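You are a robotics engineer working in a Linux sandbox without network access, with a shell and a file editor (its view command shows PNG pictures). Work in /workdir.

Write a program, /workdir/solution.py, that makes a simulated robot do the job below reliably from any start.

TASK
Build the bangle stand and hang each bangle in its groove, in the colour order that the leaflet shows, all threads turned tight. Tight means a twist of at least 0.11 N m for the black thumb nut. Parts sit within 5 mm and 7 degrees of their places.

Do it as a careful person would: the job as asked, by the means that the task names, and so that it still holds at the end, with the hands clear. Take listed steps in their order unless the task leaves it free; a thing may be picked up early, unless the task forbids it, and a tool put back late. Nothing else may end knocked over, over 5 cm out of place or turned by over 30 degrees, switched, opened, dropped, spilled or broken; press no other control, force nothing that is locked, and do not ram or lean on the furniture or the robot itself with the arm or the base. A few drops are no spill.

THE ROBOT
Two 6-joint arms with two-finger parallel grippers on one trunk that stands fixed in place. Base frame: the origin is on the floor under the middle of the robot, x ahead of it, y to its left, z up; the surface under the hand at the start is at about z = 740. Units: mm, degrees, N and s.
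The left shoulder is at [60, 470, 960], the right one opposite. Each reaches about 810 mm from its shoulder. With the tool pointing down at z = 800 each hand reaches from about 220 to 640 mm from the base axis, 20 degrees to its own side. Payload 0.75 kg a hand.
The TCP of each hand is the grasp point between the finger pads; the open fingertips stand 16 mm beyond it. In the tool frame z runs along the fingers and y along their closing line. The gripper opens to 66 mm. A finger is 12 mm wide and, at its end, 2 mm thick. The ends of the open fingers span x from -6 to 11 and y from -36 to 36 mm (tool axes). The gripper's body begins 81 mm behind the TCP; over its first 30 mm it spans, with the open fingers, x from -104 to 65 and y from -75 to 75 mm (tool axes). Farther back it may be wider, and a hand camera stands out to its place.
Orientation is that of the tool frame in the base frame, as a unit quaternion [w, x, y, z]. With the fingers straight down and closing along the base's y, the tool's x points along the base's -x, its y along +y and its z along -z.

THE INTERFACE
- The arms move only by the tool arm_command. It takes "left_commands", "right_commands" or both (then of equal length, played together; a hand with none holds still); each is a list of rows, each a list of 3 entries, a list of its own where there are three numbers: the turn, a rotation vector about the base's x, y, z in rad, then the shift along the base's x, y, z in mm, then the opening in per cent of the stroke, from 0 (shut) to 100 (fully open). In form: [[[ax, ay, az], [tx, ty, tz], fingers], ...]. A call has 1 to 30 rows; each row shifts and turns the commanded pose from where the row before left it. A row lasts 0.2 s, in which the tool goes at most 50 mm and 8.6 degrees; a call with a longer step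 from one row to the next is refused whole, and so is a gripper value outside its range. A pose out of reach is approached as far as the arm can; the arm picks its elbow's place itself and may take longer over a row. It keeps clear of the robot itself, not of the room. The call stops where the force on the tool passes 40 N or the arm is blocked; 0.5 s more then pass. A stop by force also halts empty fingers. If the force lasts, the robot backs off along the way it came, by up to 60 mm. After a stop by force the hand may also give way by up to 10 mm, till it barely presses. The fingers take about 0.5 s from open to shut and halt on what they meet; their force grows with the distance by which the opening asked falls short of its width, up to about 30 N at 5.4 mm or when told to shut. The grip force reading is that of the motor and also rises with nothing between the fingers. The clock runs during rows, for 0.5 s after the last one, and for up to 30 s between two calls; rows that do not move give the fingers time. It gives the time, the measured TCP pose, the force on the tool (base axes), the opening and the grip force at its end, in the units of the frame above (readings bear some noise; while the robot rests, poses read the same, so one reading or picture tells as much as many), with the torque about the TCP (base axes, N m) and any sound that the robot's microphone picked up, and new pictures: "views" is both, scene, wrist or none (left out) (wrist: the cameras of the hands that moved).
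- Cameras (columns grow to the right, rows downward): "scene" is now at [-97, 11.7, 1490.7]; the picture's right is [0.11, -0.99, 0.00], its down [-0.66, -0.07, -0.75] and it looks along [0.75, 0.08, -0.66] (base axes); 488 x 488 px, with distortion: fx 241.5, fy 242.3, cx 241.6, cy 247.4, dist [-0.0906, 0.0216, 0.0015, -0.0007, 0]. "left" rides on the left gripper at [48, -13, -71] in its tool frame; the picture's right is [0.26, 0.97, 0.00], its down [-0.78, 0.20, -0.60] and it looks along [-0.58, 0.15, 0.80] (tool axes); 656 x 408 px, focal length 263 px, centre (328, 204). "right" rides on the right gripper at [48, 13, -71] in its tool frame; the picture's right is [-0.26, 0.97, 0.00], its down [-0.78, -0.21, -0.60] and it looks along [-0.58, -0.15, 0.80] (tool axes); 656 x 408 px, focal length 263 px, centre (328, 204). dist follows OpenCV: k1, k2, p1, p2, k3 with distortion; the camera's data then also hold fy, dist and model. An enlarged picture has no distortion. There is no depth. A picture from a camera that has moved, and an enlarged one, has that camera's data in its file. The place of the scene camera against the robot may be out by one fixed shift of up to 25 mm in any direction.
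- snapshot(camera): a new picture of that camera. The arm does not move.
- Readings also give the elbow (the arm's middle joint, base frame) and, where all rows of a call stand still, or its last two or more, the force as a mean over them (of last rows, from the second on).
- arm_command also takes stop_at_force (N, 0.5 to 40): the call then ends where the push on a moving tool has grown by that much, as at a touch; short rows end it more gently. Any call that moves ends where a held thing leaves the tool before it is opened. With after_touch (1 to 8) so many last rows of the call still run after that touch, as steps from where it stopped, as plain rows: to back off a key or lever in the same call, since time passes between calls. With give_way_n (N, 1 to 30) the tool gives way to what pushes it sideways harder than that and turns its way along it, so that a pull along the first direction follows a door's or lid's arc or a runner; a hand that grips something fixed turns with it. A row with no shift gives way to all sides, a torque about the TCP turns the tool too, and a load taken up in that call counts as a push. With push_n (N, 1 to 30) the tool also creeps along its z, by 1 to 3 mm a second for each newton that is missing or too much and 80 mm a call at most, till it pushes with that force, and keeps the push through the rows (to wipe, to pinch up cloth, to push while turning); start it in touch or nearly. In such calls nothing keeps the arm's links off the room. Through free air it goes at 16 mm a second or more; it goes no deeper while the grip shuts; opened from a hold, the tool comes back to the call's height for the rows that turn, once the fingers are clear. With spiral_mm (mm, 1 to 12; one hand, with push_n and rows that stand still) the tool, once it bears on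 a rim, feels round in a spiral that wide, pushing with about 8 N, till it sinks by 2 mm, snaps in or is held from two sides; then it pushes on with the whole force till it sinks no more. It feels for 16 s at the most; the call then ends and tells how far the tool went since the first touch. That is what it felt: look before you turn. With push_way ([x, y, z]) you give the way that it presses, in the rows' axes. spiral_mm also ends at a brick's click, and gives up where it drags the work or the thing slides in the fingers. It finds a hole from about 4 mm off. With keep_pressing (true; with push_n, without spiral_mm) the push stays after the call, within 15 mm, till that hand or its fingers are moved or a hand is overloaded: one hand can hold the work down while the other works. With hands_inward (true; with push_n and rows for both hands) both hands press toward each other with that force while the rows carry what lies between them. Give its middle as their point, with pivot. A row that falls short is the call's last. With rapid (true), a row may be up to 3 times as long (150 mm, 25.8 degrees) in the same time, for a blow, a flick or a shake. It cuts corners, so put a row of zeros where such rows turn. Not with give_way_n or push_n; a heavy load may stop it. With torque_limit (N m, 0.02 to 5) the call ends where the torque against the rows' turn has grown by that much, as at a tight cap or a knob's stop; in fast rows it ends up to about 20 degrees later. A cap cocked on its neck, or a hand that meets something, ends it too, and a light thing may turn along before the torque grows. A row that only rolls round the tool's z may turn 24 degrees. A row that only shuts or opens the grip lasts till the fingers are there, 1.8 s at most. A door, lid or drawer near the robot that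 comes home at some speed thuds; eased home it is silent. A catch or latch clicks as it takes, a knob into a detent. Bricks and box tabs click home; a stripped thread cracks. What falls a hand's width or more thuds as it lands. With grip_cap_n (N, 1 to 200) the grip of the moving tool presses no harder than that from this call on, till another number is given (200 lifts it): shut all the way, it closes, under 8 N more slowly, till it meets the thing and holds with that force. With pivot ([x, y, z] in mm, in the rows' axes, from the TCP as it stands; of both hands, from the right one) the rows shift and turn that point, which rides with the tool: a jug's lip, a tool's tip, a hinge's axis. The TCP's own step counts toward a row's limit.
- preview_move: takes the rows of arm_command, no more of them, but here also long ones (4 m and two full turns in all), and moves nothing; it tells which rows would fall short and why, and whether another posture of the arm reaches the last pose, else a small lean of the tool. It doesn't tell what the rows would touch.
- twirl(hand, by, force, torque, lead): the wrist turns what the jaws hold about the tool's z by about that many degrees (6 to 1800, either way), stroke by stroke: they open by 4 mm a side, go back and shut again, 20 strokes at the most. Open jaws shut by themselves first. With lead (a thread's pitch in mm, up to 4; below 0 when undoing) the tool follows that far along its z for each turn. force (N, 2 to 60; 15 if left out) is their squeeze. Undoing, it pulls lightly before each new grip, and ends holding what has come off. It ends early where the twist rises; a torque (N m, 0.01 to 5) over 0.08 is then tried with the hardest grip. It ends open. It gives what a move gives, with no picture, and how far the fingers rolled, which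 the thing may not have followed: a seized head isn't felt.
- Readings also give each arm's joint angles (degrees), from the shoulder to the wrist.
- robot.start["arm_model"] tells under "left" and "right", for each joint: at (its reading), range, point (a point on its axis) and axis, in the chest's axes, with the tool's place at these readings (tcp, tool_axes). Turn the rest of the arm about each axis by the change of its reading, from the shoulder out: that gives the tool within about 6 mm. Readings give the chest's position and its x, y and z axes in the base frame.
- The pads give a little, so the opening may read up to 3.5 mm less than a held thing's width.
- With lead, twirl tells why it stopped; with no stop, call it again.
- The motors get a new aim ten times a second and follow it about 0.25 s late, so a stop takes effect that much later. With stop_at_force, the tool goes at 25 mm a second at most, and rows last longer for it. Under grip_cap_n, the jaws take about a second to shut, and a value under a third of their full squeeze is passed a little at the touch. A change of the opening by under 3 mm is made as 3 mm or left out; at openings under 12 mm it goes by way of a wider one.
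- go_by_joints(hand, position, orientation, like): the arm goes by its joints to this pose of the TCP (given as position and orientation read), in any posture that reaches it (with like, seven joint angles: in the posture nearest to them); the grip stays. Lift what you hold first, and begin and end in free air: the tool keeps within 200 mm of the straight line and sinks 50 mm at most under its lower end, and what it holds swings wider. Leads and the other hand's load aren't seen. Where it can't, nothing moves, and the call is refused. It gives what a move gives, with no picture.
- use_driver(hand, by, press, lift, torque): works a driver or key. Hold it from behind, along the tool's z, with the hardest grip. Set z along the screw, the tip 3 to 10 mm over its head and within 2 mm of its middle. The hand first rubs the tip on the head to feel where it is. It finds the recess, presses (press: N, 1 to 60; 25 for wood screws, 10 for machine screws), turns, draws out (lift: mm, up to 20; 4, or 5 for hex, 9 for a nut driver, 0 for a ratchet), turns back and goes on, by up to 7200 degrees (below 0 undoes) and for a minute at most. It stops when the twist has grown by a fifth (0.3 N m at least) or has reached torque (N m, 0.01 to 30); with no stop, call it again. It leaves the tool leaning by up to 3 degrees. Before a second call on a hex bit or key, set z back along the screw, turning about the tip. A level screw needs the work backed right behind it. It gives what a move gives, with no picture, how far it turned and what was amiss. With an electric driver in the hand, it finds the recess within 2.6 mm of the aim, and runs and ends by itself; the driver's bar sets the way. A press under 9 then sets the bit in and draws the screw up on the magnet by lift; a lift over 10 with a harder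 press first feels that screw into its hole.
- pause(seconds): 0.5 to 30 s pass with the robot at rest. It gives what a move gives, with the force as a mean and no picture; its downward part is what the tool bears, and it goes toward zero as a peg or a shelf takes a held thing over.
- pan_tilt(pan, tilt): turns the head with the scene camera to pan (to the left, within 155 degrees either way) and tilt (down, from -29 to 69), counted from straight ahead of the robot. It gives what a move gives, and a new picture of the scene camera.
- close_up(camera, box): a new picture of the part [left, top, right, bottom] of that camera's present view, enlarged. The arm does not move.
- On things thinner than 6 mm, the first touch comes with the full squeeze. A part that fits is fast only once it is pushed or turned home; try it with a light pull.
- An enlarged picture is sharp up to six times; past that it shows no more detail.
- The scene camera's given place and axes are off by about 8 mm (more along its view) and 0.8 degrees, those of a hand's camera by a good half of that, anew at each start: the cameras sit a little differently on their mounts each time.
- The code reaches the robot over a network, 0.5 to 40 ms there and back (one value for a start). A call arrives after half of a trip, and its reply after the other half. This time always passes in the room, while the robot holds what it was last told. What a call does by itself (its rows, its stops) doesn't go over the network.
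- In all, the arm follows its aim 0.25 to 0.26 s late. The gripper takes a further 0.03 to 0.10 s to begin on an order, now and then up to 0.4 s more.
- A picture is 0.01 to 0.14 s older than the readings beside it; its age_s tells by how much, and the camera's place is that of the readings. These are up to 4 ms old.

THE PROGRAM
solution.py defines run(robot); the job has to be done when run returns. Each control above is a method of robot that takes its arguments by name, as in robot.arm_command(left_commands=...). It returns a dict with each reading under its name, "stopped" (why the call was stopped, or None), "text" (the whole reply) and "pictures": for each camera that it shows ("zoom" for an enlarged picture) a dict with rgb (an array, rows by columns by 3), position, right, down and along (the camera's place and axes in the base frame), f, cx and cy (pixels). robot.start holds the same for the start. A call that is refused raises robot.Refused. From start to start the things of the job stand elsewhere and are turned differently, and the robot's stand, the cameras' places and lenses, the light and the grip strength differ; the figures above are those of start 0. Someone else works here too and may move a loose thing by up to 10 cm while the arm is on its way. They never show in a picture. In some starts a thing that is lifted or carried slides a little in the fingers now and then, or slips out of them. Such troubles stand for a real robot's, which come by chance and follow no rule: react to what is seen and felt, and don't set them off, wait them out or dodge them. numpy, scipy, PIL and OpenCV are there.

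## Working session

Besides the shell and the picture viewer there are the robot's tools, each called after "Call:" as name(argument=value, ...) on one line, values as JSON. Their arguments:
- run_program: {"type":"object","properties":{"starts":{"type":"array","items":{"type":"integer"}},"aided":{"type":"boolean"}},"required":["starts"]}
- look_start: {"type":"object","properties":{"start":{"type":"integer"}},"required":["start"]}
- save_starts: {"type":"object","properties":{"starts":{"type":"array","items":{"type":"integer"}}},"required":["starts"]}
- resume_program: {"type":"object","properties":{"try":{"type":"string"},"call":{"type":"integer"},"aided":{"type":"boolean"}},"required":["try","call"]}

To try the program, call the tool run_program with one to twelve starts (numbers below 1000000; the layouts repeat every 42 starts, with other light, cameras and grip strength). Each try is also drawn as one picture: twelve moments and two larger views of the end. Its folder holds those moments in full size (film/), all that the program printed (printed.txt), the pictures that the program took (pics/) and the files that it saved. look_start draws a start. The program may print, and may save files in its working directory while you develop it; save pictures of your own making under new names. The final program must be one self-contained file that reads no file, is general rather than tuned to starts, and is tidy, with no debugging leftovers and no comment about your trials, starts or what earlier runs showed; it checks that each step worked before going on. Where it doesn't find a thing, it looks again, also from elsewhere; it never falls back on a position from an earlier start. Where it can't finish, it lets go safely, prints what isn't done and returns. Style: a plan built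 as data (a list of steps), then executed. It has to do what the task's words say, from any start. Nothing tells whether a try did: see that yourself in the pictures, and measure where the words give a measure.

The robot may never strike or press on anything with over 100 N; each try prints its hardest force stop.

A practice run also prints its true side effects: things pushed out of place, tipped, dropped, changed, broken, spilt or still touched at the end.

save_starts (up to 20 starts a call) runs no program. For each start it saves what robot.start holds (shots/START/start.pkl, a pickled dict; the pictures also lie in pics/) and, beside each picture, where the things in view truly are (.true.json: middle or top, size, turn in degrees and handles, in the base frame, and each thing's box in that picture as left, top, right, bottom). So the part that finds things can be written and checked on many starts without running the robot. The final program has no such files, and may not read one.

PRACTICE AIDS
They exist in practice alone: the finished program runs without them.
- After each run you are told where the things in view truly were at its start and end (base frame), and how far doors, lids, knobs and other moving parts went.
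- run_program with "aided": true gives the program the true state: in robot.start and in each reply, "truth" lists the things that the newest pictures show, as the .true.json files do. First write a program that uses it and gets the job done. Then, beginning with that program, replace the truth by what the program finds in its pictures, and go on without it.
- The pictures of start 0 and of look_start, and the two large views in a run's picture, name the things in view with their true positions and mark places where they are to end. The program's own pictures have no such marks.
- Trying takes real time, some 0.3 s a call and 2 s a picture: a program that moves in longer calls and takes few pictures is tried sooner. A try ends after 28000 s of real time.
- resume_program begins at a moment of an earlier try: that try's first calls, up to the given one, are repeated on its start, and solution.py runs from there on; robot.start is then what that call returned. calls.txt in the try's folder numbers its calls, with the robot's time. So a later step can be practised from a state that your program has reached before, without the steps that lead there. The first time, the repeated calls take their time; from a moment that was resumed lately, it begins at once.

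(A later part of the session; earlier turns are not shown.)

```bash
cd /workdir; cat src/40_parts.py src/50_robot.py
```

```text
# ------------------------------------------------------------------- parts

TABLE, TRAY_FLOOR, FOOT_TOP, WALL_Y = 740.0, 748.0, 764.0, -610.0
FINGERTIP, PAD_X = 16.0, 2.7


def hsv(colour):
    return np.moveaxis(cv2.cvtColor(colour.astype(np.float32), cv2.COLOR_RGB2HSV), -1, 0)


def paint(hue, width, least, most=1.01, darkest=30):
    """The test for a colour: its hue within a width, and its saturation within bounds."""
    def material(colour):
        own, saturation, value = hsv(colour)
        return (np.abs(wrap(own - hue)) < width) & (saturation > least) & (saturation < most) & (value > darkest)
    return material


def is_black(colour):
    return colour.max(-1) < 80


def is_dark(colour):
    return colour.max(-1) < 125


def is_white(colour):
    return (colour.min(-1) > 100) & (colour.min(-1) > 0.9 * colour.max(-1))


def is_steel(colour):
    return colour[..., 0] - colour[..., 2] < 0.14 * colour.max(-1)


is_wood, is_velvet = paint(31, 17, 0.22, 0.68), paint(262, 26, 0.09, 0.32)
is_cream = paint(45, 32, 0.04, 0.26, 75)
BANGLE_PAINT = {"red": paint(1, 11, 0.45), "orange": paint(24, 11, 0.66), "yellow": paint(49, 11, 0.62),
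                "green": paint(115, 28, 0.33), "teal": paint(179, 20, 0.33), "blue": paint(224, 18, 0.38),
                "purple": paint(275, 22, 0.35), "pink": paint(333, 15, 0.25), "white": is_white, "black": is_black}


def finger(side, width, reach):
    """The last stretch of a finger, in the tool's frame."""
    inner = side * width / 2
    return Block((-2.35 - 0.32 * reach, 7.75 + 0.2 * reach, inner + side * 0.083 * reach,
                  inner + side * (1.6 + 0.435 * reach), FINGERTIP - reach),
                 (-2.35, 7.75, inner, inner + side * 1.6, FINGERTIP), reach / 16, open_ends=[0])


@lru_cache(maxsize=None)
def fingers(width):
    roots = [Block((-24, 28, side * (width / 2 + 4), side * (width / 2 + 28), -81),
                   (-18, 25, side * (width / 2 + 3), side * (width / 2 + 22), -24)) for side in (-1, 1)]
    return Shape(Skin([finger(side, width, 56) for side in (-1, 1)] + roots, is_black))


# The rest of a hand: the fingers' rail, the wrist, the motor and the camera.
PALM = {hand: Shape(Skin([box(36, 152, -88, -62), box(68, 50, -200, -85, x=-4), box(71, 44, -128, -86, x=-70.5),
                          box(51, 28, -86, -60, x=40.5, y=13 * side)], is_black)) for hand, side in SIDE.items()}
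ARM_LINK = Shape(Skin([Tube(32, -20, 300, step=8)], is_black))

# Fixtures. A tray's frame is the middle of its floor, x away from the robot.
TRAY_HALF = np.array([130.5, 110.5])
TRAY = Shape(hull=[box(*2 * TRAY_HALF, -8, 0)])
POST_HOLDER = Shape(Skin([box(32, 190, 0, 24, x=102)], is_black))
POST_SLOTS = [shift(102, y, 2) for y in (-68, 0, 68)]
RACK = Shape(hull=[box(40, 200, 0, 16, x=x) for x in (11, -81)])
RACK_SLOTS = [shift(x, y, 29) for x in (11, -81) for y in range(-84, 85, 42)]
SIGN_HOLDER = Shape(Skin([box(22, 82, 0, 12, x=102, y=-62)], is_wood, WOOD_HUE))
SIGN_SLOTS = [shift(102, -62, 2)]
LEAFLET = Shape(hull=[Block((0, 150, -220, 220, 0), (76, 78, -220, 220, 297))])

# The foot's frame: the middle of its top face, x from the sign's slot toward the tall post's hole.
HOLE_X = {"short": -64.0, "middling": 16.0, "tall": 96.0}
SLOT_X, HOLE_DEPTH, SLOT_DEPTH = -105.0, 18.0, 9.0
FOOT_HALF = np.array([120.0, 80.0])
FOOT_LIPS = np.vstack([hole_lips([x, 0, -1.2], 16.4) for x in HOLE_X.values()])
FOOT = Shape(Skin([box(*2 * FOOT_HALF, -21, 0, 4.0)], is_wood, WOOD_HUE, lambda eye: FOOT_LIPS))

POST_LENGTH = {"short": 102.0, "middling": 152.0, "tall": 202.0}
TENON, STUD, HUB, THREAD = 30.0, 14.0, 32.0, 6.0
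ROLL_HALF = {"long": 105.0, "short": 67.0}
INNER, OUTER = 43.0, 81.0
HUB_LIPS = np.vstack([hole_lips([0, 0, side * 14.8], 10.4, 2.0) for side in (1, -1)])
BANGLE_RADIUS, BANGLE_BORE, GROOVE_RADIUS = 29.75, 25.0, 12.5

# What there is to know of a kind of part. lift is how far it has to rise out of its holder. gates are the heights
# over its place at which it enters something, and stop is the one at which pushing ends. flip turns it into the
# other pose that looks most like its own. A round part has an axis.
Kind = namedtuple("Kind", "shape grasps symmetries rests lift gates stop flip axis", defaults=((), 0.0, None, None))

# A grasp: the tool's pose in the part's frame once it is held, what the gripper then reads, how wide it opens
# around the part, and a lean that the tool may have while taking it.
Grasp = namedtuple("Grasp", "cost pose width opening lean", defaults=(IDENTITY,))


def pinch(point, yaw, tilt, depth):
    """The tool's pose whose fingertips reach this deep past a point."""
    return tool_pose(point, yaw, tilt) @ shift(-PAD_X, 0, depth - FINGERTIP)


def rest(height, period, step, **turns):
    return shift(z=height) @ turned(**turns), np.arange(0, period, step)


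def post_kind(length):
    """The frame is the middle of the lower end. Above the shoulder come the tenon and the stud.

    Grasps from which the hand's camera sees it end on cost more.
    """
    shoulder = length - STUD - TENON
    shape = Shape(Skin([box(16, 16, 0, shoulder), box(10, 10, shoulder, shoulder + TENON - 1.2, 2.0)], is_wood, WOOD_HUE),
                  Skin([Tube(3, length - STUD, length - 0.8, step=1.0, rims=())], is_steel, -WOOD_HUE))
    grasps = [Grasp(1.5 * (10 <= tilt <= 30), pinch([0, 0, shoulder - 10], 0, tilt, 5), 15.0, 30)
              for tilt in range(-70, 71, 10)]
    return Kind(shape, grasps, [turned(z=yaw) for yaw in range(0, 360, 90)],
                [rest(0, 90, 15), rest(8, 360, 5, x=90)], 40, [HOLE_DEPTH])


def roll_kind(half):
    """The frame is the middle of the hub, y along the roll and z along the hub's hole."""
    bounds = [HUB / 2] + [y + side * 10.5 for y in (INNER, OUTER) if y < half for side in (-1, 1)] + [half - 3.5, half]
    radii = [15, GROOVE_RADIUS] * (len(bounds) // 2 - 1) + [15, 11]
    velvet = [Tube(radius, *sorted([side * start, side * end]), axis=1, rims=[side] * (end > half - 4))
              for radius, start, end in zip(radii, bounds, bounds[1:]) for side in (-1, 1)]
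    hub = box(HUB, HUB, -HUB / 2, HUB / 2, 2.0)
    shape = Shape(Skin([hub], is_wood, WOOD_HUE, lambda eye: HUB_LIPS[HUB_LIPS[:, 2] * unit(eye)[2] > 6]),
                  Skin(velvet, is_velvet, rim=paint(305, 68, 0.05, 0.3, 15)), hull=[hub, Tube(15, -half, half, axis=1)])
    grasps = [Grasp(cost, pinch([0, 0, height], 90, tilt, 6), 31.2, opening)
              for tilt in range(-50, 51, 5) for cost, height, opening in ((0, 3, 46), (1.5, 10, 40))]
    grasps += [Grasp(6, turned(y=roll) @ pinch([0, y, 0], 90, tilt, 5), 29.0, 42)
               for y in (-25, 25) for roll in range(-90, 91, 15) for tilt in (-20, 0, 20)]
    return Kind(shape, grasps, [turned(y=over, z=yaw) for over in (0, 180) for yaw in (0, 180)],
                [rest(HUB / 2, 180, 5)], 55, [TENON + STUD, TENON], flip=turned(y=90))


def nut_kind():
    """The frame is the middle of the knurled head, z away from the collar."""
    out = Tube(3.1, 0, 1).spokes(1.2)
    mouths = [edge_rows(3.1 * out + z * EZ, np.cross(EZ, out), -out, LIP) for z in (5, -9)]
    shape = Shape(Skin([Tube(10.8, -5, 5, step=1.5), Tube(7.5, -9, -5, step=1.5)], is_black, DARK_HUE,
                       lambda eye: mouths[int(eye[2] < 0)][:len(out) * (abs(unit(eye)[2]) > 0.4)]))
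    grasps = [Grasp(cost, pinch([0, 0, height], 0, tilt, 4), 20.4, opening)
              for tilt in range(-140, 141, 5) for cost, height, opening in ((0, 0, 33), (1.5, 2, 28), (4, 5, 28))]
    faces = [shift(z=-2) @ turned(x=x) @ pinch([0, 0, 0], 0, 0, 3) for x in (-90, 90)]
    grasps += [Grasp(4, pose, 13.2, 25) for pose in faces]
    grasps += [Grasp(6, pose, 13.2, 28, turn_about(PAD_X * EX, rad(lean) * EZ)) for pose in faces for lean in (-14, 14)]
    return Kind(shape, grasps, [turned(z=yaw) for yaw in range(0, 360, 8)],
                [rest(9, 1, 1), rest(10.8, 360, 15, x=90), rest(5, 1, 1, x=180)], 45, [STUD - 3], THREAD,
                shift(z=-2) @ turned(x=180) @ shift(z=2), EZ)


def sign_kind():
    """The frame is the middle of the lower edge, with the print toward -x."""
    grasps = [Grasp((lean / 8) ** 2, pinch([0, 0, 39], yaw, tilt, 5), 3.0, 22,
                    turn_about([0, 0, FINGERTIP - 5], rad(lean) * EX))
              for yaw in (-90, 90) for tilt in range(-45, 46, 15) for lean in range(-24, 25, 4)]
    return Kind(Shape(Skin([box(4, 66, 0, 44, 2.0)], is_cream, stroke=2.5)), grasps, [IDENTITY],
                [rest(0, 180, 6), rest(2, 180, 6, y=90)], 30, [SLOT_DEPTH])


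def bangle_kind(material):
    """The frame is the middle of the ring, y along its axis. It is held by its faces, or lying flat by its wall."""
    wall = (BANGLE_RADIUS + BANGLE_BORE) / 2
    grasps = [Grasp(0, pinch([0, 0, wall], 0, 0, 4.5), 11.2, 25)]
    grasps += [Grasp(2, turned(x=90) @ pinch([0, wall, 2], 0, tilt, 3), 4.0, 18) for tilt in (-50, -40, 40, 50)]
    ring = Tube(BANGLE_RADIUS, -6, 6, BANGLE_BORE, axis=1)
    return Kind(Shape(Skin([ring], material, DARK_HUE if material is is_black else None)), grasps,
                [turned(y=roll) @ turned(z=yaw) for roll in range(0, 360, 8) for yaw in (0, 180)],
                [rest(BANGLE_RADIUS, 180, 10), rest(6, 1, 1, x=90)], 45, axis=EY)


def foot_kind():
    """It is too heavy to carry about. It is slid, pinched between an end face and the nearest hole."""
    grasps = [Grasp(cost + (tilt / 40) ** 2, pinch([x, 0, 0], yaw, tilt, 7 - abs(tilt) / 20), width, width + 13)
              for x, width, cost in ((-96.1, 46.8, 0), (112.1, 14.8, 0.5))
              for yaw in (-90, 90) for tilt in range(-30, 31, 15)]
    return Kind(FOOT, grasps, [IDENTITY], [], 0)


def likest(kind, pose, wanted):
    """Of the poses in which a part looks as it does in this one, the nearest to the one wanted."""
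    pose = max((pose @ symmetry for symmetry in kind.symmetries), key=lambda twin: (twin * wanted)[:3, :3].sum())
    return pose if kind.axis is None else pose @ frame(rot(kind.axis * (kind.axis @ rotvec(inv(pose) @ wanted))))


KINDS = {"foot": foot_kind(), "sign": sign_kind(), "nut": nut_kind(),
         **{f"{size} post": post_kind(length) for size, length in POST_LENGTH.items()},
         **{f"{size} roll": roll_kind(half) for size, half in ROLL_HALF.items()},
         **{f"{colour} bangle": bangle_kind(material) for colour, material in BANGLE_PAINT.items()}}

# The leaflet. Each tier has a post, a roll, and bangles in the grooves from the viewer's left to right.
GROOVES = (OUTER, INNER, -INNER, -OUTER)
TIERS = {"low": ("short", "long", ("red", "orange", "yellow", "green")),
         "middle": ("middling", "long", ("teal", "blue", "purple", "pink")),
         "top": ("tall", "short", (None, "white", "black", None))}

# A place takes a kind of part, at an offset from the part in another place.
Place = namedtuple("Place", "part parent offset")
PLACES = {
    "sign": Place("sign", "foot", shift(SLOT_X, 0, -SLOT_DEPTH)),
    **{f"{post} post": Place(f"{post} post", "foot", shift(HOLE_X[post], 0, -HOLE_DEPTH))
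       for post, _, _ in TIERS.values()},
    **{f"{tier} roll": Place(f"{roll} roll", f"{post} post", shift(z=POST_LENGTH[post] - STUD - TENON + HUB / 2))
       for tier, (post, roll, _) in TIERS.items()},
    **{f"{tier} nut": Place("nut", f"{post} post", shift(z=POST_LENGTH[post] - 1))
       for tier, (post, _, _) in reversed(TIERS.items())},
    **{f"{colour} bangle": Place(f"{colour} bangle", f"{tier} roll", shift(0, y, GROOVE_RADIUS - BANGLE_BORE))
       for distance in (INNER, OUTER) for tier, (_, _, colours) in TIERS.items()
       for colour, y in zip(colours, GROOVES) if colour and abs(y) == distance},
}
HOVER = 20.0     # how far a part waits before the place where it goes in or on


def on_foot(name):
    """The pose of a place in the foot's frame."""
    return IDENTITY if name == "foot" else on_foot(PLACES[name].parent) @ PLACES[name].offset


def way_in(name):
    """In a place's own frame, where the part's way ends while it is held, and where that way begins."""
    place = PLACES[name]
    kind = KINDS[place.part]
    if kind.gates:
        return kind.stop * EZ, (kind.gates[0] + HOVER) * EZ
    groove, end = place.offset[1, 3], KINDS[PLACES[place.parent].part].shape.corners[:, 1].max()
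    centred = (BANGLE_BORE - GROOVE_RADIUS + 1.5) * EZ
    return centred, centred + (np.sign(groove) * (end + HOVER + 2) - groove) * EY


# --------------------------------------------------------- arms and cameras

STICK = rad([0.27, 0.62, 0.3, 0.15, 0.12, 0.3])      # the lag that it takes to move each joint
SAG = rad([0, -0.18, -0.07, -0.8, -1.2, 0])          # the lag that each N m of gravity adds
STIFFNESS = np.array([43, 280, 230, 50, 42, 10.4])   # N m per rad
FULL_OPENING, FULL_GRIP = 66.0, 200.0


def limited(info, noise):
    """The information that is left of a measurement once noise of this covariance is added."""
    return info @ np.linalg.inv(np.eye(len(info)) + noise @ info)


def window(camera, pose, points, margin):
    """The box of a camera's plain picture that holds these points, in the picture's own proportions."""
    local = put(inv(pose), points)
    flat = local[:, :2] / np.maximum(local[:, 2:], 1)
    k1, k2 = camera.get("dist", (0, 0))[:2]
    r2 = np.minimum((flat ** 2).sum(1, keepdims=True), 2)
    pixels = camera["f"] * flat * (1 + k1 * r2 + k2 * r2 ** 2) + [camera["cx"], camera["cy"]]
    size = np.array(camera["rgb"].shape[1::-1], float)
    low, high = np.clip(pixels.min(0), 0, size), np.clip(pixels.max(0), 0, size)
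    pad = 2 * margin * camera["f"] / max(np.median(local[:, 2]), 30)
    half = size / 2 * np.clip(((high - low + pad) / size).max(), 1 / 6, 1)
    middle = np.clip((low + high) / 2, half, size - half)
    return [float(v) for v in np.clip(np.r_[middle - half, middle + half], 0, np.tile(size, 2))]


class Head:
    """The scene camera. It stays still and fixes the frame in which all places are told."""

    def __init__(self, robot):
        self.robot, self.camera = robot, robot.start["pictures"]["scene"]
        self.pose, self.white = camera_pose(self.camera), white_point(self.camera["rgb"])

    def look(self, points, margin=25.0):
        reply = self.robot.close_up(camera="scene", box=window(self.camera, self.pose, points, margin))
        return View(reply["pictures"]["zoom"], self.pose, self.white)


class Arm:
    """One arm with its camera. Poses are true ones: the readings, corrected by what the camera has shown.

    Motions are queued by line, follow and jaws, and run by go.
    """

    def __init__(self, robot, hand, arms):
        self.robot, self.hand, self.arms = robot, hand, arms
        self.error, self.error_cov, self.sights = NO_ERROR.copy(), np.diag(ERROR_SD ** 2), []
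        self.camera = robot.start["pictures"][hand]
        self.white = white_point(self.camera["rgb"])
        self.opening, self.squeeze, self.lean, self.rows = FULL_OPENING, FULL_GRIP, np.zeros(6), []
        self.load, self.held, self.grasp = None, None, None
        self.goal, self.failures = IDENTITY, []
        self.read(robot.start)
        self.mount = frame((inv(self.reading) @ camera_pose(self.camera))[:3, :3], [47.8, 12.8 * SIDE[hand], -70.7])
        self.command = self.sent = self.aim(self.q, 0)

    def read(self, reply):
        w, x, y, z = reply[self.hand + "_orientation"]
        self.q = self.end = rad(np.delete(reply[self.hand + "_joint angles"], 2))
        told = frame(Rotation.from_quat([x, y, z, w]).as_matrix(), reply[self.hand + "_position"])
        self.reading = frame(blend(told, links(self.hand, self.q)[-1], 0.5)[:3, :3], told[:3, 3])
        self.width, self.moment = reply[self.hand + "_width"], np.array(reply[self.hand + "_moment"])

    def corrected(self, q, reading):
        return self.links_at(q)[-1] @ inv(links(self.hand, q)[-1]) @ reading

    def links_at(self, q):
        return true_links(self.hand, q, self.error)

    @property
    def pose(self):
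        return self.corrected(self.q, self.reading)

    @property
    def shoulder(self):
        return SHOULDER[self.hand] + self.error[6:9]

    def true_mount(self):
        return self.mount @ frame(rot(self.error[19:22]), self.error[22:25])

    def bodies(self, q=None, width=None):
        """The fingers, palm, forearm and upper arm as (shape, pose) pairs: now, or at other joint angles."""
        frames = self.links_at(self.q if q is None else q)
        tool = self.pose if q is None else frames[-1]
        return [(fingers(round(width or self.width)), tool), (PALM[self.hand], tool),
                (ARM_LINK, frames[2]), (ARM_LINK, frames[1])]

    def joints_for(self, pose):
        """The readings at which the tool truly is at this pose; None if it cannot get there."""
        reading = frame(pose[:3, :3], pose[:3, 3] - self.error[6:9] - 25 * unit(pose[:3, 3] - self.shoulder))
        for _ in range(4):
            q = solve_joints(self.hand, reading)
            if q is None:
                return None
            reading = reading @ inv(self.links_at(q)[-1]) @ pose
        return solve_joints(self.hand, reading)

    def slopes(self, q, point):
        """The twist at a point for a unit turn of each joint."""
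        axes, origins = joint_axes(self.hand, self.links_at(q))
        return np.c_[axes, np.cross(axes, point - origins)].T

    # The camera

    def look(self, points=None, margin=15.0):
        if points is None:
            picture = self.robot.snapshot(camera=self.hand)["pictures"][self.hand]
        else:
            area = window(self.camera, self.pose @ self.true_mount(), points, margin)
            picture = self.robot.close_up(camera=self.hand, box=area)["pictures"]["zoom"]
        view = View(picture, self.pose @ self.true_mount(), self.white)
        view.cover(fingers(round(self.width)), self.pose, 2.0)
        return view

    def sight_fingers(self):
        """Learn how the camera sits on the hand from views of the fingertips against a light ground."""
        for opening in (FULL_OPENING, 26):
            width = self.jaws(opening).go().width
            self.fit_fingers(self.look(put(self.pose, [[3, -width / 2, 12], [3, width / 2, 12]]), 16), width)
        self.opening = FULL_OPENING

    def fit_fingers(self, view, width):
        view.pose, view.blind[:] = self.true_mount(), 0
        tips = Shape(Skin([finger(side, width, 18) for side in (-1, 1)], is_dark, DARK_HUE))
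        starts = [shift(*depth * unit(tips.middle - view.eye)) for depth in (-6, 0, 6)]
        starts = [shift(*put(slide_onto(tips, start, view, 90), tips.middle) - tips.middle) for start in starts]
        guesses = [Guess(tips, start, spread(0.5, 5), view.eye).fit([view], (), (8, 5, 3, 2, 1)) for start in starts]
        guess = max(guesses, key=lambda guess: guess.share)
        if guess.share > 0.7:
            self.sights.append((None, None, inv(guess.pose) @ view.pose, limited(guess.info, spread(0.15, 0.15))))
            self.calibrate()

    def camera_slopes(self, q, reading):
        """The camera's pose (in the tool's frame, if q is None) and its twist for a unit of each error."""
        if q is None:
            camera = self.true_mount()
            return camera, np.c_[np.zeros((6, 19)), np.kron(np.eye(2), camera[:3, :3])]
        camera, frames = self.corrected(q, reading) @ self.true_mount(), self.links_at(q)
        joints = self.slopes(q, camera[:3, 3]).T
        base = np.c_[np.eye(3), np.cross(np.eye(3), camera[:3, 3] - frames[0][:3, 3])]
        slides = [np.r_[0, 0, 0, way] for way in (EX, EY, EZ, frames[1][:3, 2], frames[2][:3, 2], frames[4][:3, 2])]
        sags = joints[1:] * gravity_torque(self.hand, q)[1:, None]
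        return camera, np.vstack([joints, slides[:3], base[:2], slides[3:], sags,
                                  np.kron(np.eye(2), camera[:3, :3].T)]).T

    def sight(self, shape, pose, others=()):
        """Learn the arm's errors from a view of a shape whose pose is known. Returns whether it was seen."""
        noise, (_, slopes) = spread(0.06, 0.35), self.camera_slopes(self.q, self.reading)
        prior = slopes @ self.error_cov @ slopes.T + noise
        doubt = self.camera["f"] * np.sqrt(np.trace(prior[:3, :3]) + np.trace(prior[3:, 3:]) / 200 ** 2)
        view = self.look() if doubt > 6 else self.look(put(pose, shape.corners), 20)
        start = slide_onto(shape, pose, view, min(90, 2.5 * doubt)) if doubt > 6 else pose
        guess = Guess(shape, start, 2 * prior, view.eye)
        guess.fit([view], others, (24, 12, 6, 4, 3) if doubt > 6 else (14, 7, 4, 3))
        if guess.count < 60 or guess.share < 0.45:
            return False
        motion = pose @ inv(guess.pose)
        turn = np.kron(np.eye(2), motion[:3, :3])
        self.sights.append((self.q, self.reading, motion @ view.pose, limited(turn @ guess.info @ turn.T, noise)))
        self.calibrate()
        return True

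    def calibrate(self):
        for _ in range(3):
            total, push = np.diag(ERROR_SD ** -2), -self.error / ERROR_SD ** 2
            for q, reading, measured, info in self.sights:
                camera, slopes = self.camera_slopes(q, reading)
                miss = twist(measured @ inv(camera), camera[:3, 3])
                weight = info / max(1.0, np.sqrt(abs(miss @ info @ miss) / 16))
                total, push = total + slopes.T @ weight @ slopes, push + slopes.T @ weight @ miss
            self.error = self.error + np.linalg.solve(total, push)
        self.error_cov = np.linalg.inv(total)

    # Motion

    def aim(self, q, lean):
        """The command that brings the soft joints to rest at q, each pulled the way that lean says."""
        return links(self.hand, q + SAG * gravity_torque(self.hand, q) + STICK * lean)[-1]

    def towards(self, command, rapid=False):
        """Queue the rows that take the command there."""
        start, (distance, angle) = self.command, apart(self.command, command)
        parts = int(max(distance / 49, angle / 8.5) / (3 if rapid else 1)) + 1
        for part in range(1, parts + 1):
            pose = blend(start, command, part / parts)
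            self.rows.append([rotvec(pose @ inv(self.command)).tolist(), (pose - self.command)[:3, 3].tolist(),
                              100 * self.opening / FULL_OPENING])
            self.command = pose
        return self

    def follow(self, path, rapid=False):
        for q in path:
            self.lean = np.clip((q - self.end) / rad(0.12), -1, 1)
            self.end = q
            self.towards(self.aim(q, self.lean), rapid)
        return self

    def line(self, pose, step=20.0):
        """Queue a straight line; where it leaves the arm's reach, the joints turn evenly instead."""
        here = self.links_at(self.end)[-1]
        distance, angle = apart(here, pose)
        count = int(max(distance / step, angle / min(6.5, step / 2))) + 1
        path = [self.joints_for(blend(here, pose, i / count)) for i in range(1, count + 1)]
        if not within_range(path[-1]):
            self.cancel()
            raise Trouble(f"the {self.hand} arm cannot reach {pose[:3, 3].round()}")
        if not all(within_range(q) for q in path) or np.abs(np.diff([self.end] + path, axis=0)).max() > rad(25):
            path = np.linspace(self.end, path[-1], count + 1)[1:]
        return self.follow(path)

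    def wait(self):
        return self.towards(self.command)

    def jaws(self, opening):
        self.opening = float(np.clip(opening, 0, FULL_OPENING))
        return self.wait()

    def go(self, free=True, **options):
        """Run the queue, and read both arms: an idle one creeps.

        After a move through free air, the joints' lag tells where the command really is.
        """
        before, rows, self.rows = self.q, self.rows, []
        for start in range(0, len(rows), 30):
            reply = self.robot.arm_command(**{self.hand + "_commands": rows[start:start + 30]}, **options)
            for arm in self.arms:
                arm.read(reply)
            if reply["stopped"]:
                self.command = self.sent = self.reading
                raise Stopped(f"the {self.hand} arm was stopped: {reply['stopped']}")
        aimed = solve_joints(self.hand, self.command)
        if free and aimed is not None:
            lag = aimed - self.q - SAG * gravity_torque(self.hand, self.q)
            sliding = (np.abs(self.lean) == 1) & (np.abs(self.q - before) > rad(0.15))
            expected = np.where(sliding, STICK * self.lean, np.clip(lag, -STICK, STICK))
            self.command = links(self.hand, aimed - 0.6 * (lag - expected))[-1]
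        self.sent, self.lean = self.command, np.zeros(6)
        if self.load and not self.holds():
            raise Trouble(f"the {self.load.name} has slipped out of the {self.hand} hand")
        return self

    def holds(self):
        return self.opening == 0 and self.width > 0.3 * self.grasp.width

    def cancel(self):
        self.rows, self.command, self.end = [], self.sent, self.q

    def relax(self):
        """Queue the command under which the arm rests where it is."""
        return self.towards(self.aim(self.q, 0))

    def push(self, pose, force, point):
        """Go to a pose, or press toward it with this force at a point."""
        q = self.joints_for(pose)
        if q is not None:
            strain = self.slopes(q, point)[3:].T @ force / 1000 / STIFFNESS
            self.towards(self.aim(q + strain, np.clip((q - self.q) / rad(0.12), -1, 1))).go(free=False)

    def settle(self, pose, point=None, within=0.8, turn_within=0.8, tries=6, weights=(1, 1, 1), free=True):
        """Nudge the sticking joints till a point that rides with the tool is where it is at this pose."""
        local, extra = np.zeros(3) if point is None else put(inv(pose), point), np.zeros(6)
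        scale = np.r_[np.full(3, 1 / rad(turn_within)), 1.5 * np.array(weights) / within]
        for attempt in range(tries + 1):
            here = self.pose
            miss = twist(pose @ inv(here), put(here, local))
            good = norm(miss[3:] * weights) < within and deg(norm(miss[:3])) < turn_within
            if good or attempt == tries:
                return good
            change, before = fewest_joints(self.slopes(self.q, put(here, local)) * scale[:, None], miss * scale), self.q
            self.lean = np.sign(change)
            self.towards(self.aim(self.q + change + extra * (extra * change > 0), self.lean)).go(free)
            extra = (np.abs(self.q - before) < rad(0.05)) * (extra + np.clip(change, -rad(0.12), rad(0.12)))

    def grip(self, force=FULL_GRIP):
        """Shut the jaws, and tell how wide they stay."""
        options = {} if force == self.squeeze else {"grip_cap_n": force}
        self.squeeze = force
        return self.jaws(0).go(free=False, **options).width


def fewest_joints(slopes, miss):
    """The change of the joints that makes up for a miss; each joint that moves adds some scatter of its own."""
    options = []
    for choice in range(1, 64):
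        used, change = (choice >> np.arange(6)) & 1 == 1, np.zeros(6)
        part = slopes[:, used]
        change[used] = np.linalg.solve(part.T @ part + np.eye(used.sum()) / rad(3) ** 2, part.T @ miss)
        options.append((norm(slopes @ change - miss) ** 2 + norm(part * rad(0.1)) ** 2, change))
    return min(options, key=first)[1]
```

```bash
cd /workdir; cat src/55_planning.py src/57_sliding.py src/80_plan.py
```

```text
# ---------------------------------------------------------------- planning

ROOMY = 45.0             # a gap that needs no further thought
LONGEST_REACH = 602.0    # from the shoulder to the wrist
STANDOFF = 45.0          # how far the tool stays back along its fingers before and after a grasp
PARK = {"left": tool_pose([290, 440, 1060]), "right": tool_pose([290, -430, 1060])}


class Space:
    """What an arm has to keep clear of: things as (shape, pose) pairs, the table and the side wall."""

    def __init__(self, things):
        self.points = np.vstack([put(pose, shape.points) for shape, pose in things]).T.copy()
        self.broad = [(shape, inv(pose)) for shape, pose in things if shape.radius > 130]

    def gap(self, shape, pose, room=True):
        corners = put(pose, shape.corners)
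        low, high = corners.min(0), corners.max(0)
        close = self.points.T[((self.points > low[:, None] - ROOMY) & (self.points < high[:, None] + ROOMY)).all(0)]
        gaps = [other.gap(put(back, corners)) for other, back in self.broad] + [low[2] - TABLE, low[1] - WALL_Y] * room
        return min([shape.gap(put(inv(pose), close)) if len(close) else ROOMY, ROOMY, *gaps])


def moving_bodies(arm, q):
    bodies = arm.bodies(q, max(arm.width, arm.opening))[:3]
    return bodies + ([(arm.load.shape, bodies[0][1] @ arm.held)] if arm.load else [])


def raised(arm, q, back, height):
    """The joints with the tool drawn back, and it and its load lifted to a height; nearer in, if that needs it."""
    tool = arm.links_at(q)[-1]
    lowest = min(put(pose, shape.corners)[:, 2].min() for shape, pose in moving_bodies(arm, q)) - back * tool[2, 2]
    tool = shift(z=max(0, height - lowest)) @ tool @ shift(z=-back)
    inward = unit((arm.shoulder - put(tool, -HAND * EZ)) * [1, 1, 0])
    options = (arm.joints_for(shift(*pull * inward) @ tool) for pull in range(0, 150, 10))
    return next((option for option in options if within_range(option)), q)


def paced(arm, vias):
    """Joint angles for each row of a move through vias, gathering and losing speed at its ends."""
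    fine = np.vstack([np.linspace(a, b, 10, endpoint=False) for a, b in zip(vias, vias[1:])] + [vias[-1]])
    poses = [links(arm.hand, q)[-1] for q in fine]
    rows = np.cumsum([0] + [max(np.divide(apart(a, b), (44, 7.6))) for a, b in zip(poses, poses[1:])])
    steps = np.arange(int(rows[-1]) + 3)
    speeds = np.minimum(1, np.minimum((steps + 1) / 2.5, (len(steps) - steps) / 4))
    return np.array([np.interp(np.cumsum(speeds) / speeds.sum() * rows[-1], rows, angles) for angles in fine.T]).T


def detours(arm):
    """Joint angles to pass through: none, those of the arm's parking place, then some all over its side of the table."""
    yield []
    yield [arm.joints_for(PARK[arm.hand])]
    for x, y, z in product((260, 400), (120, 300), (980, 1120)):
        point = np.array([x, y * SIDE[arm.hand], z])
        q = arm.joints_for(tool_pose(point, yaw_of(point - arm.shoulder), 20))
        if within_range(q):
            yield [q]


def route(space, arm, end, margin):
    """A path to some joint angles that keeps a margin from everything, or as much of it as its ends allow; or None."""
    ends = [(np.array([space.gap(*body) for body in moving_bodies(arm, q)]), arm.links_at(q)[-1]) for q in (arm.q, end)]

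    def shortfall(path, worst_allowed):
        worst, samples = 0.0, np.vstack([path, (path + np.vstack([arm.q, path[:-1]])) / 2])
        for q in samples[np.argsort(np.arange(len(samples)) % 5, kind="stable")]:
            bodies = moving_bodies(arm, q)
            needs = np.min([gaps - 2 + 0.2 * apart(bodies[0][1], pose)[0] for gaps, pose in ends], axis=0)
            worst = max(worst, (np.minimum(needs, margin) - [space.gap(*body) for body in bodies]).max())
            if worst >= worst_allowed:
                break
        return worst

    best = (0.6 * margin, None)
    for number, detour in enumerate(detours(arm)):
        for back, height in product((0, 60), (820, 880, 935, 985, 1040)):
            if best[0] <= 0 or number > 1 and best[1] is not None:
                return best[1]
            path = paced(arm, [arm.q, raised(arm, arm.q, back, height), *detour, raised(arm, end, back, height), end])
            best = min(best, (shortfall(path, best[0]), path), key=first)
    return best[1]


def reach_cost(arm, wrists):
    reach = norm(wrists - arm.shoulder, axis=-1)
    return np.where(reach < LONGEST_REACH, (np.maximum(reach - 540, 0) / 32) ** 2, np.inf)


def strain(arm, tools, tilt=0.0):
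    """A rough cost of tool poses: for a long reach, a slant other than the one wanted, and being like a failed one."""
    slant = deg(np.arccos(np.clip(-tools[..., 2, 2], -1, 1)))
    cost = reach_cost(arm, tools[..., :3, 3] - HAND * tools[..., :3, 2]) + ((slant - tilt) / 40) ** 2
    for pose in arm.failures:
        close = norm(tools[..., :3, 3] - pose[:3, 3], axis=-1) < 70
        cost += 1.5 * close * np.exp(3 * ((tools[..., :3, :3] * pose[:3, :3]).sum((-2, -1)) - 3))
    return cost


def tightness(space, arm, tools, opening):
    """The cost of passing through tool poses, for what comes near the arm; infinite if it cannot be done."""
    cost = 0.0
    for shape, enough in ((PALM[arm.hand], 20), (fingers(opening), 7)):
        gap = enough
        for tool in tools:
            gap = min(gap, space.gap(shape, tool))
            if gap < enough / 25:
                return np.inf
        cost += 0.8 * (enough / gap - 1)
    joints = [arm.joints_for(tool) for tool in tools[:3]]
    if not all(within_range(q, 4) and space.gap(*arm.bodies(q)[2]) > 15 for q in joints):
        return np.inf
    if np.ptp(joints, axis=0).max() > rad(60):
        return np.inf
    return cost + 0.5 * (np.abs(joints)[:, [3, 5]].max() / rad(150)) ** 4


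class Visit:
    """The ways in which an arm can hold a part at one pose, by grasp and symmetry.

    way is the shift that takes the part from there into free air.
    """

    def __init__(self, space, arm, pose, way, symmetries, grasps, taking=False, tilt=0.0):
        self.space, self.arm, self.way, self.symmetries, self.grasps = space, arm, way, symmetries, grasps
        holds = np.array([grasp.pose @ grasp.lean if taking else grasp.pose for grasp in grasps])
        self.tools = pose @ np.array(symmetries)[None] @ holds[:, None]
        self.cost = np.max([strain(arm, tools, tilt) for tools in
                            (self.tools, shift(*way) @ self.tools, self.tools @ shift(z=-STANDOFF))], axis=0)
        self.cost += np.array([grasp.cost * taking for grasp in grasps])[:, None]
        self.examined = np.zeros(self.cost.shape, bool)

    def examine(self, grasp, symmetry):
        tool = self.tools[grasp, symmetry]
        tools = [tool, shift(*self.way) @ tool, tool @ shift(z=-STANDOFF), tool @ shift(z=-STANDOFF / 2)]
        tools += [shift(*share * self.way) @ tool for share in np.linspace(0, 1, int(norm(self.way) / 25) + 2)[1:-1]]
        self.cost[grasp, symmetry] += tightness(self.space, self.arm, tools, self.grasps[grasp].opening)
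        self.examined[grasp, symmetry] = True


Choice = namedtuple("Choice", "cost arm grasp symmetries")
NO_CHOICE = Choice(np.inf, None, None, None)


def choose(*visits, effort=4000):
    """The cheapest grasp that serves all these visits of one arm, with the symmetry for each."""
    for count in range(effort + 1):
        surcharge = np.inf if count == effort else 0.015 * count
        costs = [visit.cost + np.where(visit.examined, 0, surcharge) for visit in visits]
        totals = sum(cost.min(1) for cost in costs)
        grasp = totals.argmin()
        if totals[grasp] == np.inf:
            return NO_CHOICE
        best = [(visit, cost[grasp].argmin()) for visit, cost in zip(visits, costs)]
        unknown = [(visit, index) for visit, index in best if not visit.examined[grasp, index]]
        if not unknown:
            return Choice(totals[grasp], visits[0].arm, visits[0].grasps[grasp],
                          [visit.symmetries[index] for visit, index in best])
        unknown[0][0].examine(grasp, unknown[0][1])


class TopView:
    """Maps of the table: how high things stand around a spot, and how far the nearest one is."""

    STEP, CORNER, SIZE = 2.0, np.array([100.0, -700.0]), (450, 700)

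    def __init__(self, things):
        heights = np.full(self.SIZE[::-1], TABLE, np.float32)
        for shape, pose in things:
            for solid in shape.hull:
                top = put(pose, solid.corners)[:, 2].max()
                heights[(mask_of([solid], pose, self.pixels, self.SIZE) > 0) & (heights < top)] = top
        bare = heights == TABLE
        self.room = self.STEP * (ndimage.distance_transform_edt(bare) - ndimage.distance_transform_edt(~bare))
        self.heights = cv2.dilate(heights, cv2.getStructuringElement(cv2.MORPH_ELLIPSE, (25, 25)))

    def pixels(self, points):
        return (points[..., :2] - self.CORNER) / self.STEP

    def at(self, layer, points):
        index = np.clip(self.pixels(points) + 0.5, 0, np.subtract(self.SIZE, 1)).astype(int)
        return layer[index[..., 1], index[..., 0]]


@lru_cache(maxsize=None)
def wrist_places(name):
    """The ways to hold a part that the stand leaves room for: the cost of the slant, and the wrist's two places."""
    kind, stand, ways = KINDS[PLACES[name].part], shift(z=FOOT_TOP), {}
    built = [(KINDS[PLACES[other].part].shape, stand @ on_foot(other)) for other in takewhile(name.__ne__, PLACES)]
    space = Space([(FOOT, stand)] + built)
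    for grasp, symmetry in product(kind.grasps, kind.symmetries):
        tools = stand @ on_foot(name) @ np.array([shift(*point) for point in way_in(name)]) @ symmetry @ grasp.pose
        slant, wrists = angle_between(tools[0, :3, 2], -EZ), (tools @ shift(z=-HAND))[:, :3, 3] - FOOT_TOP * EZ
        key = tuple((wrists[0] / 25).round())
        if grasp.cost == 0 and slant < 62 and key not in ways:
            if min(space.gap(body, tool) - least for tool in tools
                   for body, least in ((PALM["left"], 8), (fingers(grasp.opening), 2))) > 0:
                ways[key] = (slant / 35) ** 2, wrists
    return list(ways.values())


class FootMap:
    """The poses that the foot can be slid to, on a grid of x, y and yaw through its present pose."""

    GRID, HERE, STEP = (35, 41, 65), (26, 20, 32), np.array([10, 10, 7.5])
    STROKE_COST, STROKES = 2.0, 3

    def __init__(self, bench):
        self.bench, self.top, pose = bench, TopView(bench.things(bench.foot)), bench.foot.pose
        self.origin = np.r_[pose[:2, 3], yaw_of(pose[:3, 0])] - self.HERE * self.STEP
        self.cells = np.indices(self.GRID).reshape(3, -1).T
        self.cells = self.cells[self.top.at(self.top.room, self.spots([0, 0, 0]))[:, 0] > FOOT_HALF[1] - 15]
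        corners = FOOT.corners[4:]
        rim = np.vstack([np.linspace(a, b, 16, endpoint=False) for a, b in zip(corners, np.roll(corners, 1, 0))])
        room = self.top.at(self.top.room, self.spots(rim)).min(1)
        inset = put(inv(bench.edge), self.spots(corners))[..., 0].min(1)
        steps = np.abs(self.cells - self.HERE).max(1)
        free = ((room >= np.minimum(11, room[steps.argmin()] + 2 * steps - 3))
                & (inset >= min(-12, inset[steps.argmin()] - 1)))
        self.cells, self.room, self.inset = self.cells[free], room[free], inset[free]

    def spots(self, points, chosen=slice(None)):
        """Where points of the foot are, at each of its poses."""
        x, y, yaw = (self.origin + self.cells[chosen] * self.STEP).T[..., None]
        u, v, w = np.reshape(points, (-1, 3)).T
        cos, sin = np.cos(rad(yaw)), np.sin(rad(yaw))
        return np.stack([x + cos * u - sin * v, y + sin * u + cos * v, FOOT_TOP + w + 0 * x], -1)

    def spread_out(self, values, rest):
        out = np.full(self.GRID, rest)
        out[tuple(self.cells.T)] = values
        return out

    def awkwardness(self):
        """For each pose, how hard it is to build the stand there."""
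        cost = (np.maximum(22 - self.room, 0) / 8) ** 2 + (np.maximum(8 - self.inset, 0) / 12) ** 2
        cost += 0.02 * norm(self.cells - self.HERE, axis=1)
        tall = TopView([(shape, pose) for shape, pose in self.bench.fixtures if shape in (RACK, LEAFLET)])
        for name, place in PLACES.items():
            if place.part == "nut":
                wrist = self.spots(on_foot(name)[:3, 3] + (HAND + 25) * EZ)[:, 0]
                reach = np.min([norm(wrist - arm.shoulder, axis=1) for arm in self.bench.arms], axis=0)
                cost += (np.maximum(reach - 560, 0) / 25) ** 2
                continue
            arm = self.bench.arm_near(next(part for part in self.bench.parts if part.name == place.part).seen)
            ways = [slant + reach_cost(arm, self.spots(wrists)).max(1) for slant, wrists in wrist_places(name)]
            cost += 0.4 * np.min(ways, axis=0).clip(None, 25)
            point = put(on_foot(name), way_in(name)[1])
            if "bangle" in name and point[2] < 80:
                cost += 0.5 * (np.maximum(60 - tall.at(tall.room, self.spots(point))[:, 0], 0) / 15) ** 2
        return self.spread_out(cost, np.inf)

    def regions(self, arm, grasp):
        """The connected sets of poses in which an arm can hold the foot with a grasp, and those with room to spare."""
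        wrist, point, ahead = np.moveaxis(self.spots(put(grasp.pose, [-HAND * EZ, [0, 0, 0], -EX])), 1, 0)
        outward, reach = unit((wrist - arm.shoulder) * [1, 1, 0]), norm(wrist - arm.shoulder, axis=1)
        facing = (unit((ahead - point) * [1, 1, 0]) * outward).sum(1)
        good = (reach < LONGEST_REACH - 14) & (facing > -0.82) & (((wrist - point) * outward).sum(1) < 0.3 * HAND)
        palm = put(grasp.pose, PALM[arm.hand].points)
        palm = self.spots(palm[np.unique((palm / 36).round(), axis=0, return_index=True)[1]], good)
        good[good] = (palm[..., 2] > self.top.at(self.top.heights, palm) + 8).all(1)
        labels, _ = ndimage.label(self.spread_out(good, False), np.ones((3, 3, 3)))
        return labels, self.spread_out(good & (reach < LONGEST_REACH - 26) & (facing > -0.72) & (self.room > 13), False)

    def strokes(self, gain):
        """The first strokes of the plans that gain at least this much over leaving the foot be, best first."""
        value = self.awkwardness()
        present = value[self.HERE] - gain
        options = [(arm, grasp, *self.regions(arm, grasp)) for arm in self.bench.arms for grasp in self.bench.foot.kind.grasps]
        for _ in range(self.STROKES - 1):
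            later = value.copy()
            for _, grasp, labels, roomy in options:
                least = np.full(labels.max() + 1, np.inf)
                np.minimum.at(least, labels[roomy], later[roomy])
                value[roomy] = np.minimum(value[roomy], least[labels[roomy]] + self.STROKE_COST + grasp.cost)
        distance = norm(np.moveaxis(np.indices(self.GRID), 0, -1) - self.HERE, axis=-1)
        plans = []
        for arm, grasp, labels, roomy in options:
            region = (labels == labels[self.HERE]) & (labels > 0)
            costs = np.where(region & (distance > 1.5), value + 0.01 * distance + 0.3 * ~roomy, np.inf)
            goal = np.unravel_index(costs.argmin(), self.GRID)
            plans.append((costs[goal] + self.STROKE_COST + grasp.cost, arm, grasp, region, goal))
        return [plan[1:] for plan in sorted(plans, key=first) if plan[0] < present]

    def path(self, region, goal):
        """The foot's poses on the way to a goal, keeping away from things."""
        toll = np.where(region, self.spread_out(1 + (np.maximum(30 - self.room, 0) / 8) ** 2, np.inf), np.inf)
        value = np.full(self.GRID, np.inf)
        value[goal] = 0
        for _ in range(sum(self.GRID)):
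            value, before = np.minimum(value, ndimage.minimum_filter(value, 3) + toll), value
            if value[self.HERE] < np.inf and (value == before)[value <= value[self.HERE]].all():
                break
        cells = [np.array(self.HERE)]
        while 0 < value[tuple(cells[-1])] < np.inf:
            around = np.clip(cells[-1] + np.indices((3, 3, 3)).reshape(3, -1).T - 1, 0, np.subtract(self.GRID, 1))
            cells.append(around[(value[tuple(around.T)] + 0.1 * norm(around - goal, axis=1)).argmin()])
        return [level([x, y, FOOT_TOP], yaw) for x, y, yaw in self.origin + np.array(cells[1:]) * self.STEP]


# ---------------------------------------------------------------- the plan

Step = namedtuple("Step", "title action arguments", defaults=((),))
ATTEMPTS = 5


def steps_for(name):
    yield Step(f"put the {name} in its place", mount, (name,))
    if PLACES[name].part == "nut":
        yield Step(f"turn the {name} tight", tighten, (name,))


PLAN = [
    Step("take the hands out of the view", clear_view),
    Step("find the foot", level_head),
    Step("find the parts", survey),
    *[Step(f"calibrate the {hand} arm", calibrate, (hand,)) for hand in SIDE],
    Step("set the foot where both arms reach it", bring_foot),
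    *[step for name in PLACES for step in steps_for(name)],
    Step("check the stand", review),
]
LAST_STEP = Step("take the hands away", rest_hands)


def carry_out(bench, step, refused):
    """Try a step till it has worked. Returns whether it has."""
    for arm in bench.arms:
        arm.failures.clear()
    for attempt in range(ATTEMPTS):
        try:
            if attempt:
                recover(bench)
            step.action(bench, *step.arguments)
            return True
        except (Trouble, refused) as trouble:
            print(f"Trying to {step.title}: {trouble}")
    return False


def run(robot):
    bench, steps = Bench(robot), list(PLAN)
    while steps and carry_out(bench, steps[0], robot.Refused):
        steps.pop(0)
    with suppress(Trouble, robot.Refused):
        recover(bench)
    if not carry_out(bench, LAST_STEP, robot.Refused):
        steps.append(LAST_STEP)
    print("Not done: " + "; ".join(step.title for step in steps) if steps else "The stand is built and the bangles hang.")
```

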